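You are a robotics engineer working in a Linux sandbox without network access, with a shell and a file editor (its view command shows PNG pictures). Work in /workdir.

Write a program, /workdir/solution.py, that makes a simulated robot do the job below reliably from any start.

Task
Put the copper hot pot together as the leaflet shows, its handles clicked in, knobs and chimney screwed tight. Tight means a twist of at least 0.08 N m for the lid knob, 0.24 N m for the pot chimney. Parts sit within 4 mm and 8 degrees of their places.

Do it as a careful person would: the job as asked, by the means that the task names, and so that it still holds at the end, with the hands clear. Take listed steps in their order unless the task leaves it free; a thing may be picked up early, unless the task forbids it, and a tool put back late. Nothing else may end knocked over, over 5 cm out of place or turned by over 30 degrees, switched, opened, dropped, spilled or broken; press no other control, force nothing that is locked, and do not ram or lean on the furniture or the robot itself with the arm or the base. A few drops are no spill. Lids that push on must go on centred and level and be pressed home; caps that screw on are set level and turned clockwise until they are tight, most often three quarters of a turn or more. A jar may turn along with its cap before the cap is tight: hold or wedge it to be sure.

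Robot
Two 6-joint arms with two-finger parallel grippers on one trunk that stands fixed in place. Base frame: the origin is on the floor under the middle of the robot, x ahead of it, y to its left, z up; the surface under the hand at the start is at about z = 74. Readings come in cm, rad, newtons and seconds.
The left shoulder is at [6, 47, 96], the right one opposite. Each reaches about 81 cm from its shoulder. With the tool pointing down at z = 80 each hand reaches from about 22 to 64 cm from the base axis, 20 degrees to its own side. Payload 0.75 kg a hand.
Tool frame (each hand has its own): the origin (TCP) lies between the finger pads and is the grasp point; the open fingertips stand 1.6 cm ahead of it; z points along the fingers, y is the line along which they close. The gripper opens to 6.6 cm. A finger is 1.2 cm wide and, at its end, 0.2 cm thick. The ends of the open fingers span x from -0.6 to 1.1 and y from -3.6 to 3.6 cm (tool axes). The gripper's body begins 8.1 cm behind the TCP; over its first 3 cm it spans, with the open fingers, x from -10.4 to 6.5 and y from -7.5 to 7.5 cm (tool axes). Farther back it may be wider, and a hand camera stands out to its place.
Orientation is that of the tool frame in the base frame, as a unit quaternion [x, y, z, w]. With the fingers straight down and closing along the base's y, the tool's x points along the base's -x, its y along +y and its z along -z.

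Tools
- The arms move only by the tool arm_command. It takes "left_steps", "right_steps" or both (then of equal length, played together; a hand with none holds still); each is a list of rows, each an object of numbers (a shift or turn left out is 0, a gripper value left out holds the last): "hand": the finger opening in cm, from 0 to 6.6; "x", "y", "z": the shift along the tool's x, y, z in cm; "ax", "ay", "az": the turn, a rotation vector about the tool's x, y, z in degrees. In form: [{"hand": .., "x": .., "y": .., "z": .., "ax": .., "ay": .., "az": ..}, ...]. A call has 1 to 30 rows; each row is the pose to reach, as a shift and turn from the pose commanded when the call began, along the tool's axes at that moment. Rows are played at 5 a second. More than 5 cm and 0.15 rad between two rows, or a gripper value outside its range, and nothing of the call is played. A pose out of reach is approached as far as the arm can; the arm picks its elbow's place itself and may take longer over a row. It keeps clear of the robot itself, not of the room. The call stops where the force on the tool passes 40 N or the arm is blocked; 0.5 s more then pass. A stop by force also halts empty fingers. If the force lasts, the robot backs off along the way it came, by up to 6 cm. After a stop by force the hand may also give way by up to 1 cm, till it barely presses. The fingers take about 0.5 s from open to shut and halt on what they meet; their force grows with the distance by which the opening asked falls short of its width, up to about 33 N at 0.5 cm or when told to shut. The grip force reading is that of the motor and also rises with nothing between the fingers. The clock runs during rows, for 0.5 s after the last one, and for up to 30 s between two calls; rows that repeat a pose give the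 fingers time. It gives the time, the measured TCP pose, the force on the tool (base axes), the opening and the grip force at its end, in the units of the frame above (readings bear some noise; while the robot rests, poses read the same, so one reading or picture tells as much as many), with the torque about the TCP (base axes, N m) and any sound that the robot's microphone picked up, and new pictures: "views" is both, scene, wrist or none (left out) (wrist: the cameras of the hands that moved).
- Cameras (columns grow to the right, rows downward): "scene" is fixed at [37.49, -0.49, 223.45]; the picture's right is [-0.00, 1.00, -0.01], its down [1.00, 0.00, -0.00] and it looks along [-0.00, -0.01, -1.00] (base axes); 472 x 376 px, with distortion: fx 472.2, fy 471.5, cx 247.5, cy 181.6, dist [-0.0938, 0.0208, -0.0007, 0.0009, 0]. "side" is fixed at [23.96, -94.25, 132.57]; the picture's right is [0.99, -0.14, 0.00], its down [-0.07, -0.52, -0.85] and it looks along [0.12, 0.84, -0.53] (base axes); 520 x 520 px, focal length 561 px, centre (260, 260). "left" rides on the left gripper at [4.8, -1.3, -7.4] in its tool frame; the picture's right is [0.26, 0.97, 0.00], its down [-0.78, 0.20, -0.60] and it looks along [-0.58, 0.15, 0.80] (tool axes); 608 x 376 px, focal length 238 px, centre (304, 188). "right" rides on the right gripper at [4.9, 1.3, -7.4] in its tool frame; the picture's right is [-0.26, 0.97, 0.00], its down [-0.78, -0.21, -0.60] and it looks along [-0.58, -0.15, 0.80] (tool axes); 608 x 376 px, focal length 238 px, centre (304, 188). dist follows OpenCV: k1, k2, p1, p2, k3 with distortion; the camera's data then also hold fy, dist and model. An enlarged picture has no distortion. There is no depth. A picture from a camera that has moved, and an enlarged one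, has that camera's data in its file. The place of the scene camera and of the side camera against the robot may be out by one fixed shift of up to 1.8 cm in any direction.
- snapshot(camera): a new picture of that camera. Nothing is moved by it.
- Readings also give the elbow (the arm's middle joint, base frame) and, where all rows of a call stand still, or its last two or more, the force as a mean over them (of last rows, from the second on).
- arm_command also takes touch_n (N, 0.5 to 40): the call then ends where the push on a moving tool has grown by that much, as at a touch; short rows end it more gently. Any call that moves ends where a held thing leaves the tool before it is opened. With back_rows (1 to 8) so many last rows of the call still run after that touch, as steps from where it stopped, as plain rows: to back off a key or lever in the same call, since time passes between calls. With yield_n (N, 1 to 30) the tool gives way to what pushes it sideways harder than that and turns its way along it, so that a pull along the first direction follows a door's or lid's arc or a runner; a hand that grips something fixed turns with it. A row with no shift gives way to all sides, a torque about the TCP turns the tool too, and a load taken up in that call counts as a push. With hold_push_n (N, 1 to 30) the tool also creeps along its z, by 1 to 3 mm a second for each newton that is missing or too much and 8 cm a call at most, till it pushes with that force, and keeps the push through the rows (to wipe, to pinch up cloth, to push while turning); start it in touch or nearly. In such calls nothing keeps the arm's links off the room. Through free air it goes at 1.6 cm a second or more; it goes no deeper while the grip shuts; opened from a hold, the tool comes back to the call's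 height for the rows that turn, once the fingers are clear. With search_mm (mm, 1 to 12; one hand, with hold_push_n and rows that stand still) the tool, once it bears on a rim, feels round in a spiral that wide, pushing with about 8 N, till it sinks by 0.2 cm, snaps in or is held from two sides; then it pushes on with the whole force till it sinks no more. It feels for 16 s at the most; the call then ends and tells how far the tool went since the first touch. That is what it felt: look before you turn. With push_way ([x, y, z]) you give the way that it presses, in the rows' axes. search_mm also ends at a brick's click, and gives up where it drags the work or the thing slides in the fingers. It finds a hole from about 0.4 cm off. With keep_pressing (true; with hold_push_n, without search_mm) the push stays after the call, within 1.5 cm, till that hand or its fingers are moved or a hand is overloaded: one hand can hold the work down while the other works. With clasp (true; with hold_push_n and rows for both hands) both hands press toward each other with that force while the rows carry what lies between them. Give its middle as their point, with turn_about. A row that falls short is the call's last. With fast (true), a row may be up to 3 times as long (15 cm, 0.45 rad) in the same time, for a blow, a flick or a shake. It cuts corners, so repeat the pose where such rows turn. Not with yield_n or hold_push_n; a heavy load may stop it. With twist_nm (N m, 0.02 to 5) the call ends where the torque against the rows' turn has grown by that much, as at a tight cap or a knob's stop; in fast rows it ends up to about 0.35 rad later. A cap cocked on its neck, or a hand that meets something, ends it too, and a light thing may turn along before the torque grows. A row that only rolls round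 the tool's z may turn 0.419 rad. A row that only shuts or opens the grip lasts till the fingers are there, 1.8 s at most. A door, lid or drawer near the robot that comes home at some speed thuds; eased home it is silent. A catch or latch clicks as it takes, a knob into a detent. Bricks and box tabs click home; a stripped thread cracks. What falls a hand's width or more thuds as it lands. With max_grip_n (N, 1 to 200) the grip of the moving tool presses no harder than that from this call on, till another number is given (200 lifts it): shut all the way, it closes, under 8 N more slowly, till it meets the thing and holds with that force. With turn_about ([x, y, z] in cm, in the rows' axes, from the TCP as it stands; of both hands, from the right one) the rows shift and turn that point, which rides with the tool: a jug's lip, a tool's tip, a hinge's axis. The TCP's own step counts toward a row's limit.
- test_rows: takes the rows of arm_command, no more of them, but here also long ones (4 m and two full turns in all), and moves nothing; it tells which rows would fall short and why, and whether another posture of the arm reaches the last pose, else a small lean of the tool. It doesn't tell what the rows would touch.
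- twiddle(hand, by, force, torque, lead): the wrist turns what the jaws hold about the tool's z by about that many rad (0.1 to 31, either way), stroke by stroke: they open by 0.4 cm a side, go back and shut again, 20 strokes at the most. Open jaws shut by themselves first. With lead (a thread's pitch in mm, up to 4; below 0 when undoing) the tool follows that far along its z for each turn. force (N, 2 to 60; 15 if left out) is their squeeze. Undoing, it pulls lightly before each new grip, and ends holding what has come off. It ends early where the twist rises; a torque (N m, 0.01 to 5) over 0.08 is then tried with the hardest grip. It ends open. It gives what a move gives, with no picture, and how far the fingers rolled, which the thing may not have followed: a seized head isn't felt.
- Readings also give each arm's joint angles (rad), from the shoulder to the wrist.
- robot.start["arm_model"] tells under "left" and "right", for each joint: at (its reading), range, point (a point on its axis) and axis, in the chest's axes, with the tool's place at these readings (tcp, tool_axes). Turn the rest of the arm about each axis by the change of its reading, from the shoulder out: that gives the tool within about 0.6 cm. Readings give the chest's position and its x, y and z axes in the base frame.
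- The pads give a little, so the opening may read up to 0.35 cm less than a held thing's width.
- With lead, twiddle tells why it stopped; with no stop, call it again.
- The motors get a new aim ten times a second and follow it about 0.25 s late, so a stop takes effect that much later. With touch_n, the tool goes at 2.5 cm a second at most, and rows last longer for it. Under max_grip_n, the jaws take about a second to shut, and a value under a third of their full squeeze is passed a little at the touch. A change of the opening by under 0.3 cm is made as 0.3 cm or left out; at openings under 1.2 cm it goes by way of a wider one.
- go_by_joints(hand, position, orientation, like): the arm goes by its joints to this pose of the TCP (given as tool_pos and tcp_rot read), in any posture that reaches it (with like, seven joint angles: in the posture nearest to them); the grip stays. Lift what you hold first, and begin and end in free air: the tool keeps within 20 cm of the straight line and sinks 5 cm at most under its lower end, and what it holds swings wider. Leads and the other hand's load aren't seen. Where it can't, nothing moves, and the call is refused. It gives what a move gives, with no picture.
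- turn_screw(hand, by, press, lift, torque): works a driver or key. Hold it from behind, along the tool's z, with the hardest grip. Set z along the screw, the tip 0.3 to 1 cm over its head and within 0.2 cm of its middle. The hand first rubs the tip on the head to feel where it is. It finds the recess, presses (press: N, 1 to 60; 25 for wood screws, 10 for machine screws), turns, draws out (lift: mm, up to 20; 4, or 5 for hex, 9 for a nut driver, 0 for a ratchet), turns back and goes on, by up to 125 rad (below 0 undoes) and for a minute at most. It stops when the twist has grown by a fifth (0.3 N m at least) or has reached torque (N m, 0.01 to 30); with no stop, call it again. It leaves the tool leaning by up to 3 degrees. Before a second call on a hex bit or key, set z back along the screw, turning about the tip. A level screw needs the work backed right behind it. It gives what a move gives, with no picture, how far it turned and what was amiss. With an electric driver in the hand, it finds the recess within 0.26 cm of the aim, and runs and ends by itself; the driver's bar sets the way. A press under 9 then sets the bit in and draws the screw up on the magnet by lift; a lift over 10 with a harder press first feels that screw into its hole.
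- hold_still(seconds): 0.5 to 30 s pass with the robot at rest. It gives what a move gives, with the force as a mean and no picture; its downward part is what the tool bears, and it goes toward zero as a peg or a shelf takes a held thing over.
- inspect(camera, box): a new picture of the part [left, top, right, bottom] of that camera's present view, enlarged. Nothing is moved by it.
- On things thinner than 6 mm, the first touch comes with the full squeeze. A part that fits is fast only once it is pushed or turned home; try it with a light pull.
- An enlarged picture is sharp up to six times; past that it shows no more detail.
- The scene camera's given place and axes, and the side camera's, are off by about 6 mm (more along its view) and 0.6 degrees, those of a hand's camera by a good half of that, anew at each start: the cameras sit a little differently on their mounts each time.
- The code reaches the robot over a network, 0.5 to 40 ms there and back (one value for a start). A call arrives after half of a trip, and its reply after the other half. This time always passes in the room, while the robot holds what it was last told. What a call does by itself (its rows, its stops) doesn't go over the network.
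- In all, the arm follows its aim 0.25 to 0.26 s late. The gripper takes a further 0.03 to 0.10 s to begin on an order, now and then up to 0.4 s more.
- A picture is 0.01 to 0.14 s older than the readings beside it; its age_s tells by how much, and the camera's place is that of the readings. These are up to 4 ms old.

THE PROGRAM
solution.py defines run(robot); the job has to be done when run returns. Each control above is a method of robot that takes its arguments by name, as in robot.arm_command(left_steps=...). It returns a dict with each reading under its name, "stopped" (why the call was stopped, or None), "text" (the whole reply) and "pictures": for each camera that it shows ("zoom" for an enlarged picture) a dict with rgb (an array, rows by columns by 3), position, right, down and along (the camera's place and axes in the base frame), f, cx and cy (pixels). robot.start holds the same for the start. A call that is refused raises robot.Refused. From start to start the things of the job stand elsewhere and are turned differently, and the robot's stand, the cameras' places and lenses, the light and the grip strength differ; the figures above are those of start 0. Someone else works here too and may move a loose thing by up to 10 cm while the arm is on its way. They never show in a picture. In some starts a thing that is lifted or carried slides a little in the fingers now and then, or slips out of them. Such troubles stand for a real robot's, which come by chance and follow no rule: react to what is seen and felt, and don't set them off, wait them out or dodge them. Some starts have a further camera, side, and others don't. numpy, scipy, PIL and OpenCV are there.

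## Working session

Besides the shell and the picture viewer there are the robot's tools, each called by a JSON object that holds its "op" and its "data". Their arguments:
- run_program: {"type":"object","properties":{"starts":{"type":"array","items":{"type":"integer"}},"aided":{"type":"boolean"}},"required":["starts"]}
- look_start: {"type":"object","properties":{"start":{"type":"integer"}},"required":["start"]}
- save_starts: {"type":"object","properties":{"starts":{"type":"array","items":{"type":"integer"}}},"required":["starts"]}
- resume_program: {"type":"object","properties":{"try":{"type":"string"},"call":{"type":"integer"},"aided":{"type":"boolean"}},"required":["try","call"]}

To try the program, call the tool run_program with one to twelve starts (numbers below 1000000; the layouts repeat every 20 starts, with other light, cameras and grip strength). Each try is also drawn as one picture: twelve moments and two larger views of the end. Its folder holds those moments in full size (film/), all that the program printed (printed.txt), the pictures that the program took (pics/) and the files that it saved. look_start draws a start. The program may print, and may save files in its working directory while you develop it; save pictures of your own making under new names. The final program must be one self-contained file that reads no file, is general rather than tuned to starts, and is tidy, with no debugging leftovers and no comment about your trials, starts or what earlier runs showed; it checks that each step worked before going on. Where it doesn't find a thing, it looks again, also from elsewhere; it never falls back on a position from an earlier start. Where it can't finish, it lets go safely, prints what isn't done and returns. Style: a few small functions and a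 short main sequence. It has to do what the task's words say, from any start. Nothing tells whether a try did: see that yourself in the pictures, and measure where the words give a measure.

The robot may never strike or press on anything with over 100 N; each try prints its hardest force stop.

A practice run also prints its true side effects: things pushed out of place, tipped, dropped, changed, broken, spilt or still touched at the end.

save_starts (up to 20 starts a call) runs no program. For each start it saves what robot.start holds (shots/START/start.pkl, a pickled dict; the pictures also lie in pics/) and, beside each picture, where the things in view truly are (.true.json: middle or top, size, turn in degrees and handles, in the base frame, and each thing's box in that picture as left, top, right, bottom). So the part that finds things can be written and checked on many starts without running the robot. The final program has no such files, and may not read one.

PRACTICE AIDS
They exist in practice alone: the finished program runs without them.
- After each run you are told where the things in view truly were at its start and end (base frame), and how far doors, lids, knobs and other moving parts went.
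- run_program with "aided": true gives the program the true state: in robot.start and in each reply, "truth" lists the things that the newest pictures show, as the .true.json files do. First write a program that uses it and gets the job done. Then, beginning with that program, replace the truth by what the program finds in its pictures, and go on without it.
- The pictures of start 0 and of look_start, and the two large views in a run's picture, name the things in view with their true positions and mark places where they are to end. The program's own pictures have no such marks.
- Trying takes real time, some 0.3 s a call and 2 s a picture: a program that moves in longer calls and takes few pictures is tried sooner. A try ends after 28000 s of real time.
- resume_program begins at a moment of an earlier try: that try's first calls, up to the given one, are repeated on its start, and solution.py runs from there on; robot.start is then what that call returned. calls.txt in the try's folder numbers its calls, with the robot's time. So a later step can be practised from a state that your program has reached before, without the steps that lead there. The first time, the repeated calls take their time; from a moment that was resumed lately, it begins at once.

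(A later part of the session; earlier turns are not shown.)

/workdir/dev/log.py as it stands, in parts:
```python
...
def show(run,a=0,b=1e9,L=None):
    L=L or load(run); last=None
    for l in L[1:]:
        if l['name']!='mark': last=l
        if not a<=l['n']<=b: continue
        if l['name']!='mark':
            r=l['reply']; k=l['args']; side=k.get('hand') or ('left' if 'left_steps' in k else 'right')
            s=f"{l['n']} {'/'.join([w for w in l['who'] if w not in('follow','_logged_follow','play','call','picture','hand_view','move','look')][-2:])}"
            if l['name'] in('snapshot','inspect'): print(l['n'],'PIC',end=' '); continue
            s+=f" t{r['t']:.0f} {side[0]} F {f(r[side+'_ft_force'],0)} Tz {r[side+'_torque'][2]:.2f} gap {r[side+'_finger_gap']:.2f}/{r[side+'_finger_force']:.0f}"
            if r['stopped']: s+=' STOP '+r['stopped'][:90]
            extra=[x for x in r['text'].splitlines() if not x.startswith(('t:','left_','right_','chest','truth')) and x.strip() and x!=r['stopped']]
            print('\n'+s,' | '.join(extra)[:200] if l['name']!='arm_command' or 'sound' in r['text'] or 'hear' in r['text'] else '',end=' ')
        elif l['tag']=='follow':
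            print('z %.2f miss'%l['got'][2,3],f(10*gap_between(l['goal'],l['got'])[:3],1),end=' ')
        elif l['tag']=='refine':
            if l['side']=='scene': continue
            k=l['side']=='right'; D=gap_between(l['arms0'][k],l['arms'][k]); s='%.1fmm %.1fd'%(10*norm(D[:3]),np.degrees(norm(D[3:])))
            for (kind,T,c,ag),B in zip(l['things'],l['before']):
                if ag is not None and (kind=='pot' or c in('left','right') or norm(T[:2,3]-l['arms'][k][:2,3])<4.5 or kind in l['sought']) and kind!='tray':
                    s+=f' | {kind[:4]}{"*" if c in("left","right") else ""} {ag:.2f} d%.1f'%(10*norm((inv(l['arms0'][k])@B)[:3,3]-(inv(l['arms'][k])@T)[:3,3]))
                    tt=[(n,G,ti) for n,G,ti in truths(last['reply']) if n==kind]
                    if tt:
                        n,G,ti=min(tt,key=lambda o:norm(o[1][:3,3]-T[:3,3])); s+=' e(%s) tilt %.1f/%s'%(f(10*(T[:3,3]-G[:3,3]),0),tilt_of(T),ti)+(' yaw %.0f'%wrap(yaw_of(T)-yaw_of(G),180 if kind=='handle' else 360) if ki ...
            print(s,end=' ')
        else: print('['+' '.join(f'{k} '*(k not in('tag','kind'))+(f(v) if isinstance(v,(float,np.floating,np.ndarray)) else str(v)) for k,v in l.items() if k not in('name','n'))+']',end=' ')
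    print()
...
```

```bash
cd /workdir; sed -i "s/norm(T\[:2,3\]-l\['arms'\]\[k\]\[:2,3\])<4.5/norm(T[:2,3]-l['arms'][k][:2,3])<3.2/" dev/log.py; python3 dev/log.py 013_start12 151 291| grep -v "take/reach\|let_go" | cut -c1-280
```

```text
151 PIC 1.5mm 0.2d | pot 0.64 d0.7 e(3 4 0) tilt 0.2/0 yaw 0 | divi 0.53 d1.5 e(5 3 -0) tilt 0.0/0 yaw -180 | divi 0.71 d1.5 e(5 3 -0) tilt 0.0/0 yaw 0 | divi 0.44 d1.5 e(5 3 -0) tilt 0.0/0 yaw -180 
157 take/grip t248 r F -9 -1 3 Tz 0.01 gap 0.16/21  
158 lower_in/travel t251 r F -8 -10 -1 Tz -0.05 gap 0.16/21  z 92.55 miss -0.7 -4.6 -4.0 159 PIC 0.7mm 0.3d | pot 0.75 d0.7 e(3 4 0) tilt 0.2/0 yaw 0 | divi* 0.52 d0.3 e(4 3 0) tilt 1.0/1 yaw -0 | divi 0.80 d0.7 e(5 4 0) tilt 0.1/0 yaw -0 
160 lower_in/reach t254 r F 1 1 4 Tz -0.02 gap 0.16/22  z 90.21 miss 0.8 -0.6 -0.4 161 PIC 0.4mm 0.1d | pot 0.75 d0.4 e(3 4 0) tilt 0.2/0 yaw 0 | divi* 0.56 d0.2 e(4 3 -0) tilt 0.4/1 yaw 0 
162 lower_in/reach t256 r F 11 14 -2 Tz 0.03 gap 0.16/21  z 89.72 miss 0.6 -2.5 -0.3 
163 lower_in/reach t257 r F -7 -8 -1 Tz 0.00 gap 0.16/20  z 89.74 miss -0.5 -1.0 -0.1 
164 lower_in/reach t258 r F -10 -9 -2 Tz 0.02 gap 0.16/22  z 89.66 miss -0.2 -1.1 -0.9 165 PIC 0.3mm 0.0d | pot 0.73 d0.3 e(3 4 0) tilt 0.2/0 yaw 0 | divi* 0.52 d0.1 e(4 4 -0) tilt 0.2/1 yaw 0 
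166 lower_in/reach t259 r F 2 2 1 Tz 0.02 gap 0.16/21  z 89.85 miss 0.3 0.1 1.0 
167 lower_in/reach t260 r F -3 -3 1 Tz 0.00 gap 0.16/21  z 89.84 miss 0.9 -0.4 0.9 
168 install/lower_in t262 r F 1 -1 4 Tz 0.07 gap 0.16/21  z 88.52 miss -0.7 -0.6 -2.3 [peck height 3.56 depth 4.50 off 0.00 -0.08] 
169 install/lower_in t264 r F -2 -2 10 Tz 0.00 gap 0.16/21  z 84.90 miss 0.2 -1.0 1.5 170 PIC 0.2mm 0.1d | pot 0.72 d0.1 e(3 4 0) tilt 0.2/0 yaw 0 | divi* 0.54 d0.1 e(3 4 -1) tilt 0.5/1 yaw 0 [down height -0.05 off 0.13 -0.01] 
176 checkpoint t272 r F 1 2 -6 Tz 0.00 gap 6.59/0  [checkpoint label 5] 
177 cut_corner/travel t277 r F 9 2 -2 Tz 0.09 gap 6.59/0  z 85.26 miss 2.7 1.4 -1.4 178 PIC 0.7mm 0.3d | divi 0.59 d1.0 e(5 3 -0) tilt 0.0/0 yaw 180 | divi 0.62 d1.2 e(5 3 -0) tilt 0.0/0 yaw -180 [cut score -1.76] [plan divider cost 0.75] 
179 take/travel t281 r F -8 -0 3 Tz -0.06 gap 6.59/0  z 83.57 miss -1.7 -0.2 1.7 180 PIC 0.6mm 0.2d | pot 0.57 d1.5 e(3 4 0) tilt 0.2/0 yaw 0 | divi 0.68 d0.4 e(5 3 -0) tilt 0.0/0 yaw 0 | divi 0.53 d0.4 e(5 3 0) tilt 0.0/0 yaw -180 
186 take/grip t289 r F -4 1 -0 Tz 0.06 gap 0.16/21  
187 lower_in/travel t293 r F 1 3 4 Tz 0.03 gap 0.16/21  z 92.88 miss -0.6 -1.7 -0.6 188 PIC 0.7mm 0.0d | pot 0.76 d0.6 e(3 4 0) tilt 0.2/0 yaw 0 | divi* 0.47 d0.1 e(3 2 0) tilt 0.6/1 yaw 0 
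189 lower_in/reach t296 r F 1 4 5 Tz -0.01 gap 0.16/20  z 90.21 miss -0.6 -0.4 -0.3 190 PIC 0.5mm 0.1d | pot 0.79 d0.3 e(3 4 0) tilt 0.2/0 yaw 0 | divi* 0.42 d0.1 e(3 3 0) tilt 0.5/1 yaw 0 
191 lower_in/reach t298 r F 6 14 -2 Tz 0.03 gap 0.16/20  z 89.84 miss -1.3 0.2 1.0 
192 lower_in/reach t299 r F -2 -6 3 Tz -0.01 gap 0.16/21  z 89.68 miss -0.4 0.4 -0.6 
193 lower_in/reach t300 r F 4 8 -4 Tz -0.01 gap 0.16/21  z 89.70 miss -0.9 -0.6 -0.4 194 PIC 0.2mm 0.0d | pot 0.78 d0.2 e(3 4 0) tilt 0.2/0 yaw 0 | divi* 0.47 d0.0 e(3 3 0) tilt 0.5/1 yaw 1 
195 lower_in/reach t302 r F 7 16 -0 Tz -0.02 gap 0.16/21  z 89.86 miss -0.5 -0.1 1.1 
196 lower_in/reach t303 r F 2 6 4 Tz -0.05 gap 0.16/22  z 89.51 miss -0.3 -1.4 -2.4 
197 install/lower_in t304 r F -0 3 4 Tz -0.03 gap 0.16/21  z 88.72 miss -0.0 -0.5 -0.3 [peck height 3.77 depth 4.50 off -0.05 0.05] 
198 install/lower_in t306 r F 4 9 13 Tz -0.01 gap 0.16/21  z 84.95 miss 0.4 0.0 2.1 199 PIC 0.5mm 0.1d | pot 0.74 d0.4 e(3 4 0) tilt 0.2/0 yaw 0 | divi* 0.43 d0.1 e(3 4 -0) tilt 0.2/1 yaw 0 [down height 0.01 off 0.02 -0.04] 
205 checkpoint t314 r F 3 8 -3 Tz 0.00 gap 6.59/0  [checkpoint label 6] 
206 cut_corner/travel t318 r F -3 1 3 Tz -0.08 gap 6.59/0  z 85.62 miss -0.6 0.7 2.2 207 PIC [moved divider near 0.27 far 0.62 motion 0.36 1.13 -0.00 0.25 -0.32 -0.10] 0.6mm 0.3d | divi 0.61 d0.6 e(3 2 0) tilt 0.1/4 yaw -180 [cut score 0.32] [plan divider cost 7.23] 
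208 take/travel t321 r F -8 -13 -3 Tz -0.02 gap 6.59/0  z 92.18 miss 0.6 -4.9 -8.4 209 PIC 0.9mm 0.6d | pot 0.72 d1.2 e(4 4 0) tilt 0.1/0 yaw 0 | char 0.68 d0.7 e(4 3 0) tilt 0.2/0 | grat 0.41 d0.7 e(5 3 -0) tilt 0.1/0 
215 take/grip t330 r F 3 4 7 Tz -0.07 gap 5.97/21  
216 move_pot/slide_pot t334 r F -2 -6 2 Tz 1.03 gap 6.05/21  z 88.84 miss -2.9 2.7 -0.6 217 PIC [yaw score 0.16 by 38.00 second 0.13] [yaw score 0.24 by 0.25 second 0.22] 0.1mm 0.1d | pot* 0.76 d4.1 e(3 2 1) tilt 0.5/0 yaw -0 | char 0.74 d4.2 e(4 2 1) tilt 0.4/0 | grat 0.27 d4.2 
218 move_pot/slide_pot t338 r F 10 16 -3 Tz 0.79 gap 6.05/21  z 88.94 miss 2.1 -0.5 1.0 219 PIC [yaw score 0.81 by -1.00 second 0.14] [yaw score 0.75 by 0.50 second 0.53] 0.1mm 0.0d | pot* 0.78 d0.8 e(3 3 1) tilt 0.6/0 yaw -1 | char 0.64 d0.9 e(4 2 1) tilt 0.5/0 | grat 0.20 d0.8 
225 take/travel t348 r F 2 0 4 Tz -0.01 gap 6.59/0  z 83.80 miss 1.9 -2.1 4.0 226 PIC 0.5mm 0.2d | divi 0.70 d0.8 e(4 3 -0) tilt 0.1/4 yaw -180 
232 take/grip t356 r F 2 0 5 Tz -0.03 gap 0.16/21  
233 lower_in/travel t362 r F -8 -10 -3 Tz -0.02 gap 0.16/21  
234 lower_in/travel t363 r F 2 2 4 Tz 0.04 gap 0.16/21  z 92.77 miss -0.3 -0.9 -1.0 235 PIC 2.1mm 0.4d | pot 0.79 d3.9 e(3 2 1) tilt 0.3/0 yaw 0 | divi 0.73 d3.8 e(4 3 1) tilt 0.2/0 yaw -1 | divi* 0.38 d0.3 e(5 -3 4) tilt 0.5/4 yaw -180 
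236 lower_in/reach t366 r F 2 2 5 Tz 0.08 gap 0.16/22  z 90.16 miss -0.8 0.7 -0.7 237 PIC 0.2mm 0.2d | pot 0.79 d0.5 e(3 3 1) tilt 0.3/0 yaw 0 | divi* 0.44 d0.1 e(6 -3 5) tilt 0.6/4 yaw -180 
238 lower_in/reach t368 r F 2 0 5 Tz 0.00 gap 0.16/21  z 89.72 miss 0.3 -0.9 -0.2 
239 lower_in/reach t369 r F 9 10 -1 Tz -0.06 gap 0.16/21  z 89.71 miss 0.5 -0.9 -0.3 
240 lower_in/reach t370 r F 8 9 -2 Tz 0.00 gap 0.16/21  z 89.72 miss 0.5 -0.9 -0.2 241 PIC 0.1mm 0.1d | pot 0.79 d0.3 e(3 3 1) tilt 0.4/0 yaw 0 | divi* 0.37 d0.1 e(5 -4 5) tilt 0.3/5 yaw -180 
242 lower_in/reach t372 r F 10 10 -1 Tz -0.01 gap 0.16/21  z 89.74 miss 0.2 -1.0 0.0 
243 lower_in/reach t373 r F -7 -8 1 Tz -0.03 gap 0.16/21  z 89.73 miss 0.4 -1.0 -0.1 
244 install/lower_in t374 r F 2 0 5 Tz 0.02 gap 0.16/21  z 88.58 miss 0.0 -1.0 -1.6 [peck height 3.64 depth 4.50 off 0.12 -0.02] 
245 install/lower_in t376 r F -2 -2 20 Tz 0.03 gap 0.16/21  z 85.93 miss -0.1 -0.5 12.0 246 PIC 0.5mm 0.1d | pot 0.73 d0.5 e(3 3 1) tilt 0.4/0 yaw 0 | divi* 0.27 d0.1 e(5 -2 2) tilt 1.0/5 yaw -180 [down height 1.06 off 0.01 0.08] 
252 checkpoint t384 r F 5 5 -3 Tz -0.02 gap 6.59/0  [checkpoint label 7] [plan handle cost 0.28] 
253 park/travel t386 r F 3 7 4 Tz 0.01 gap 6.59/0  z 105.00 miss 3.7 3.9 -0.0 
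254 take/travel t390 l F -9 0 3 Tz -0.06 gap 6.59/0  z 84.76 miss -2.4 -1.4 3.2 255 PIC 0.9mm 0.2d | hand 0.60 d1.6 e(4 5 -0) tilt 0.0/0 yaw 0 | hand 0.70 d1.1 e(4 4 -0) tilt 0.0/0 yaw -0 
261 take/grip t398 l F -1 1 -0 Tz 0.03 gap 0.68/21  
262 lower_in/travel t401 l F 7 29 7 Tz -0.20 gap 0.70/21  z 93.44 miss 44.8 40.5 7.0 263 PIC 0.3mm 0.1d | pot -0.02 d0.7 e(43 99 1) tilt 0.4/0 yaw -12 | hand 0.01 d0.3 e(90 291 -155) tilt 0.0/68 yaw 25 | hand* 0.08 d0.0 e(-6 -11 -26) tilt 2.7/68 yaw 0 
264 lower_in/reach t404 l F -8 12 0 Tz -0.02 gap 0.68/21 left joints allow a turn about the tool's z of: [3.491, -2.618] | heard: thud, thud, thud z 92.16 miss -1.2 -0.7 1.2 265 PIC 0.2mm 0.0d | pot 0.04 d0.2 e(43 99 1) tilt 0.4/0 yaw -12 | hand* 0.11 d0.1 e(-9 -14 -32) tilt 0.3/
266 lower_in/reach t406 l F 1 -2 3 Tz 0.05 gap 0.68/21  z 91.50 miss -1.6 0.2 -0.5 
267 lower_in/reach t407 l F -9 11 -2 Tz 0.01 gap 0.68/21  z 91.46 miss -0.7 -0.1 -0.9 
268 lower_in/reach t408 l F -4 5 -6 Tz 0.02 gap 0.68/21  z 91.73 miss -0.1 -0.5 1.8 269 PIC 0.1mm 0.0d | pot 0.05 d0.2 e(43 99 1) tilt 0.4/0 yaw -12 | hand* 0.09 d0.1 e(-9 -14 -33) tilt 0.4/76 yaw -11 
270 lower_in/reach t410 l F 0 -0 -2 Tz 0.06 gap 0.68/20  z 91.45 miss -0.9 1.2 -1.0 
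271 lower_in/reach t411 l F -7 9 -2 Tz 0.02 gap 0.68/20  z 91.79 miss 0.8 -1.1 2.4 
272 install/lower_in t413 l F 2 -2 4 Tz -0.01 gap 0.68/21  z 90.48 miss -0.8 0.7 -0.7 [peck height 0.59 depth 1.36 off -0.13 0.03] 
273 install/lower_in t414 l F 1 -1 4 Tz 0.05 gap 0.68/21  z 89.55 miss -0.9 1.0 -1.4 274 PIC 0.2mm 0.0d | pot 0.05 d0.2 e(43 99 1) tilt 0.4/0 yaw -12 | hand* 0.08 d0.0 e(-9 -14 -33) tilt 0.7/76 yaw -10 [down height -0.36 off -0.14 0.01] 
275 install/press_home t416 l F 0 -1 -5 Tz 0.04 gap 0.68/21  z 89.51 miss -1.1 1.3 -2.8 276 PIC 0.1mm 0.0d | pot 0.06 d0.1 e(43 99 1) tilt 0.4/0 yaw -12 | hand* 0.06 d0.0 e(-8 -14 -34) tilt 0.8/76 yaw -10 [press force 6 off -0.19 0.03 -0.39] 
277 install/press_home t418 l F -0 0 -1 Tz -0.02 gap 0.68/21  z 89.51 miss -1.5 1.7 -2.8 278 PIC 0.1mm 0.0d | pot 0.05 d0.1 e(43 99 1) tilt 0.4/0 yaw -12 | hand* 0.03 d0.0 e(-9 -13 -34) tilt 1.0/76 yaw -9 [press force 12 off -0.28 0.09 -0.42] 
279 install/press_home t420 l F 1 -1 2 Tz 0.01 gap 0.68/21  z 89.12 miss -3.3 4.7 -6.6 280 PIC 0.1mm 0.1d | pot 0.06 d0.1 e(43 99 1) tilt 0.4/0 yaw -12 | hand* 0.03 d0.0 e(-9 -13 -34) tilt 1.6/76 yaw -7 [press force 18 off -0.65 0.29 -0.79] 
281 install/press_home t423 l F 3 -3 2 Tz 0.03 gap 0.68/21  z 88.38 miss -5.8 7.8 -14.0 282 PIC 0.1mm 0.0d | pot -0.00 d0.2 e(43 99 1) tilt 0.4/0 yaw -12 | hand* 0.02 d0.0 e(-10 -13 -35) tilt 2.9/77 yaw -2 [press force 24 off -1.14 0.47 -1.52] 
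288 checkpoint t431 r F 1 2 -0 Tz 0.02 gap 6.59/0  [checkpoint label 8] [plan handle cost 10.35] 
289 park/travel t434 l F 3 -8 3 Tz 0.06 gap 6.59/0  z 104.84 miss -1.0 -4.0 -1.6 
290 take/travel t439 r F -8 -13 -2 Tz -0.01 gap 6.59/0  z 92.61 miss -1.3 -2.6 -5.2 291 PIC 0.4mm 0.1d | pot -0.04 d0.6 e(43 99 1) tilt 0.3/0 yaw -12 | char -0.05 d0.6 e(44 98 1) tilt 0.2/0 | grat 0.02 d0.5 e(43 98 1) tilt 0.2/0 
```

```bash
cd /workdir; ls; ls dev; wc -l dev/*.py
```

```text
dev
mont.py
pics
runs
shots
solution.py
start0
__pycache__
a_geom.py
b.sh
b_shapes.py
build.py
c_vision.py
cal_a.pkl
cal_b.pkl
d_arm.py
e_world.py
f_survey.py
fake.py
g_plan.py
h_moves.py
hooks.py
i_steps.py
lagdata.pkl
log.py
mounts.pkl
old
p_probe3.py
plot.py
see.py
t1.py
t2.py
t3.py
t4.py
t5.py
t6.py
util.py
z_main.py
z_res.py
  151 dev/a_geom.py
   53 dev/b_shapes.py
    3 dev/build.py
  149 dev/c_vision.py
  184 dev/d_arm.py
  170 dev/e_world.py
  119 dev/f_survey.py
   57 dev/fake.py
  100 dev/g_plan.py
  147 dev/h_moves.py
   84 dev/hooks.py
  163 dev/i_steps.py
   34 dev/log.py
   27 dev/p_probe3.py
   19 dev/plot.py
   21 dev/see.py
   14 dev/t1.py
   26 dev/t2.py
   35 dev/t3.py
   14 dev/t4.py
   21 dev/t5.py
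   35 dev/t6.py
   46 dev/util.py
   10 dev/z_main.py
    7 dev/z_res.py
 1689 total
```

```bash
cd /workdir; cat dev/a_geom.py dev/b_shapes.py
```

```text
import copy
from collections import namedtuple

import cv2
import numpy as np
from scipy.linalg import block_diag
from scipy.spatial.transform import Rotation

inv, norm = np.linalg.inv, np.linalg.norm
chance = np.random.default_rng(0)


class Mishap(Exception):
    """Something did not go as expected; the step has to be looked at afresh."""


# ---------------------------------------------------------------- poses (cm, degrees)

def pose(shift=(0, 0, 0), turn=(0, 0, 0)):
    """A rigid motion, or rows of them for rows of shifts and turns."""
    shift, turn = np.broadcast_arrays(shift, turn)
    T = np.tile(np.eye(4), shift.shape[:-1] + (1, 1))
    T[..., :3, :3], T[..., :3, 3] = Rotation.from_rotvec(np.radians(turn)).as_matrix(), shift
    return T


def at(x=0., y=0., z=0., yaw=0.):
    return pose((x, y, z), (0, 0, yaw))


def turn_of(T):
    return np.degrees(Rotation.from_matrix(T[:3, :3]).as_rotvec())


def yaw_of(T):
    return np.degrees(np.arctan2(T[1, 0] - T[0, 1], T[0, 0] + T[1, 1]))


def tilt_of(T):
    return np.degrees(np.arccos(np.clip(T[2, 2], -1, 1)))


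def wrap(angle, period=360.):
    return (angle + period / 2) % period - period / 2


def apply(T, points):
    return np.asarray(points, float) @ T[:3, :3].T + T[:3, 3]


def frame_of(axes, origin):
    return pose(origin, Rotation.from_matrix(np.array(axes).T).as_rotvec(degrees=True))


def gap_between(T, goal):
    """Shifts (cm) and turns (rad) along the world's axes that lead from poses to their goals."""
    turn = goal[..., :3, :3] @ np.swapaxes(T[..., :3, :3], -1, -2)
    return np.concatenate([goal[..., :3, 3] - T[..., :3, 3], Rotation.from_matrix(turn).as_rotvec()], -1)


def adjoint(T):
    """Takes a small motion along and about the axes of T to one along and about those of the world."""
    R = T[:3, :3]
    return np.block([[R, np.radians(np.cross(T[:3, 3], R.T).T)], [np.zeros((3, 3)), R]])


def hand_pose(place, heading=0., pitch=0.):
    """The tool pointing down, its camera looking along heading, and its fingers swung that way by pitch."""
    return at(*place, heading) @ pose(turn=(0, 180 - pitch, 0))


def lattice(*axes):
    return np.stack(np.meshgrid(*axes, indexing="ij"), -1).reshape(-1, len(axes))


def span(half, step):
    n = int(np.ceil(half / step))
    return np.arange(-n, n + 1) * step


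# ---------------------------------------------------------------- meshes

def skin(rings, closed=True):
    """Triangles between successive rings of points."""
    m, n = rings.shape[:2]
    i, j = np.mgrid[:m - 1, :n if closed else n - 1].reshape(2, -1)
    a, b = i * n + j, i * n + (j + 1) % n
    return rings.reshape(-1, 3), np.r_[np.c_[a, b, b + n], np.c_[a, b + n, a + n]]


def lathe(profile, n=40, arc=None, spread=(0, 0)):
    """Turns (radius, height) points about z; spread pulls the quarters apart to a rounded rectangle."""
    angle = np.radians(np.linspace(*arc, n) if arc else (np.arange(n) + .5) * 360 / n)
    way = np.c_[np.cos(angle), np.sin(angle)]
    rings = [np.c_[max(r, 1e-3) * way + np.sign(way) * spread, np.full(n, z)] for r, z in profile]
    return skin(np.array(rings), closed=not arc)


def loft(*outlines):
    """Closed body through convex outlines of equal length."""
    rings = np.array(outlines, float)
    ends = [1e-3 * ring + .999 * ring.mean(0) for ring in rings[[0, -1]]]
    return skin(np.array([ends[0], *rings, ends[1]]))


def plate(outline, y0, y1):
    return loft(*[[(x, y, z) for x, z in outline] for y in (y0, y1)])


def box(x0, x1, y0, y1, z0, z1):
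    return plate([(x0, z0), (x1, z0), (x1, z1), (x0, z1)], y0, y1)


def wire(path, radius, n=20):
    """Round bar along a path of (x, z) points."""
    path = np.array([(x, 0, z) for x, z in path])
    along = np.gradient(path, np.r_[0, np.cumsum(norm(np.diff(path, axis=0), axis=1))], axis=0)
    side = np.cross(along / norm(along, axis=1, keepdims=True), (0, 1, 0))
    angle = np.arange(n)[:, None] * 2 * np.pi / n
    return loft(*(path[:, None] + radius * (side[:, None] * np.cos(angle) + np.sin(angle) * (0, 1, 0))))


def put(piece, T):
    return apply(T, piece[0]), piece[1]


class Shape:
    """A mesh with its edges; those that are creases or outlines show in pictures."""

    def __init__(self, *pieces):
        first = np.cumsum([0] + [len(v) for v, _ in pieces])
        self.points = np.vstack([v for v, _ in pieces])
        self.faces = np.vstack([f + k for (_, f), k in zip(pieces, first)])
        a, b, c = self.points[self.faces.T]
        normal = np.cross(b - a, c - a)
        normal /= norm(normal, axis=1, keepdims=True) + 1e-15
        sides = np.sort(self.faces[:, [0, 1, 1, 2, 2, 0]].reshape(-1, 2), axis=1)
        self.edges, one = np.unique(sides, axis=0, return_index=True)
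        other = len(sides) - 1 - np.unique(sides[::-1], axis=0, return_index=True)[1]
        self.normals = normal[one // 3], normal[other // 3]
        self.crease = (one == other) | ((self.normals[0] * self.normals[1]).sum(1) < .93)
        a, b = self.points[self.edges.T]
        cloud = np.vstack([a + share * (b - a) for share in np.linspace(0, 1, 9)])
        self.cloud = cloud[np.unique(np.round(cloud / .8), axis=0, return_index=True)[1]]
        self.middle = (self.points.min(0) + self.points.max(0)) / 2
        self.radius = norm(self.points - self.middle, axis=1).max()

    def lines(self, eye):
        sight = self.points[self.edges[:, 0]] - eye
        one, other = [(n * sight).sum(1) for n in self.normals]
        return self.edges[self.crease | (one * other < 0)]


# ---------------------------------------------------------------- the kit (each shape stands on z = 0)

def pot_shape():
    """The handles lie along x; the door faces -y."""
    pieces = [lathe([(0, 0), (7.98, 0), (7.98, .4), (0, .4)], 64),
              lathe([(5.38, .4), (5.38, 2.95)], arc=(-58, 238)),
              lathe([(5.38, 2.95), (5.38, 5.05), (7.58, 5.56), (9.64, 7.46), (9.94, 11.15), (10.35, 11.15),
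                     (10.35, 11.9), (10.09, 11.9), (10.09, 11.48), (9.59, 11.48), (9.19, 7.5), (7.65, 5.95),
                     (3.68, 5.95), (3.68, 13.03), (3.03, 13.03), (3.03, 14.5), (2.76, 14.5), (2.76, 8.38),
                     (2.14, 8.38), (2.14, 8.1)], 64)]
    socket = lathe([(.8, 9.6), (.8, 10.96), (.5, 10.96), (.38, 10.85), (.38, 9.6)], 24)
    for s in (1, -1):
        pieces += [box(s * 2.32, s * 2.57, -5.95, 3, .4, 1.1), box(s * 9.8, s * 12.25, -3.09, 3.09, 9.17, 9.6),
                   box(s * 9.14, s * 10.3, -.27, .27, 11.48, 12.38), *[put(socket, at(s * 11.43, y)) for y in (2.2, -2.2)]]
        ribs = box(3.6, 4.5, s * .19, s * .43, 5.95, 10.4), box(8.6, 9.5, s * .19, s * .43, 8, 10.47)
        pieces += [put(rib, at(yaw=yaw)) for rib in ribs for yaw in (45, 135, 225, 315)]
    return Shape(*pieces)


def finger_pieces(gap):
    """Blades and knuckles of the two fingers, in the tool's frame."""
    def slab(*levels):
        return loft(*[[(a, .168 - .101 * z, z), (b, .168 - .101 * z, z), (b, y, z), (a, y, z)] for a, b, y, z in levels])

    pieces = [slab((-.13, .85, .16, 1.6), (-2.47, 2.11, 3.03, -4.8)), slab((-2.47, 2.11, 3.03, -4.8), (-2, 2.3, 3, -7.4)),
              put(lathe([(0, .7), (1, .7), (1, 2.7), (0, 2.7)], 24), pose((1.82, 0, -5.03), (-90, 0, 0)))]
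    return [((v + (0, gap / 2, 0)) * (1, s, 1), f) for v, f in pieces for s in (1, -1)]


BEND = [(2.2, 0), (2.2, 1)] + [(.93 + 1.27 * np.cos(a), 3.98 + 1.27 * np.sin(a)) for a in np.linspace(0, np.pi / 2, 7)]
SHAPES = {
    "pot": pot_shape(),
    "tray": Shape(lathe([(1.4, 0), (1.4, .84), (1.15, .84), (.9, .4)], 32, spread=(15.54, 14.55))),
    "pan": Shape(put(lathe([(0, 0), (.55, 0), (.7, .15), (.7, 1.3), (.45, 1.3), (.45, .4)], 24, spread=(1.5, 3.71)), at(0, 3.59)),
                 box(-.75, .75, -8.08, -.8, .02, .22),
                 put(lathe([(.8, .22), (.8, 2.85), (.6, 3.05), (0, 3.05)], 24), at(0, -7.26))),
    "grate": Shape(lathe([(1.8, 0), (2.6, 0), (2.6, .43), (1.8, .43), (1.8, 0)]),
                   lathe([(.48, .43), (.48, 8.04), (.33, 8.19), (0, 8.19)], 24),
                   *[put(box(-1.82, 1.82, -.3, .3, 0, .43), at(yaw=yaw)) for yaw in (0, 60, 120)]),
    "charcoal": Shape(lathe([(0, 0), (2.05, 0), (2.05, 7.5), (0, 7.5)], 6), lathe([(.58, 7.5), (.58, 7.51)], 24)),
    "divider": Shape(plate([(-2.7, 0), (.7, 0), (2.7, 1.95), (2.7, 5.1), (-2.7, 5.1)], -.13, .13)),
    "handle": Shape(wire(BEND + [(-x, z) for x, z in BEND[::-1]], .39)),
    "lid": Shape(lathe([(9.96, 0), (9.96, .2), (5.53, 1.26), (3.9, 1.63), (3.21, 1.6), (3.21, 1.4), (9.96, 0)], arc=(-177.7, -2.3)),
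                 put(lathe([(1.01, .8), (1.01, 1.5), (.28, 1.5), (.28, 2.97), (.18, 3.07), (0, 3.07)], 24), at(0, -6.46))),
    "knob": Shape(lathe([(0, 0), (.98, 0), (.98, 1.05), (1.38, 1.45), (1.38, 2.22), (.9, 2.58), (0, 2.58)], 32)),
    "chimney": Shape(lathe([(3.2, 0), (3.68, 0), (3.68, .36), (3.45, .36), (3.43, 1.5), (2.53, 4.9), (2.53, 6.33),
                            (2.08, 6.33), (2.08, 7.35), (1.85, 7.35), (1.85, 5), (3.2, 1.5), (3.2, 0)])),
    "pipe": Shape(lathe([(2.28, 0), (2.53, 0), (2.53, 4.98), (2.28, 4.98), (2.28, 0)])),
    "cap": Shape(lathe([(0, 0), (2.03, 0), (2.03, .75), (2.78, .75), (2.78, .88), (1.19, 1.4), (.55, 1.47), (.55, 2),
                        (.88, 2.18), (.88, 3.17), (.59, 3.38), (0, 3.38)])),
}
```

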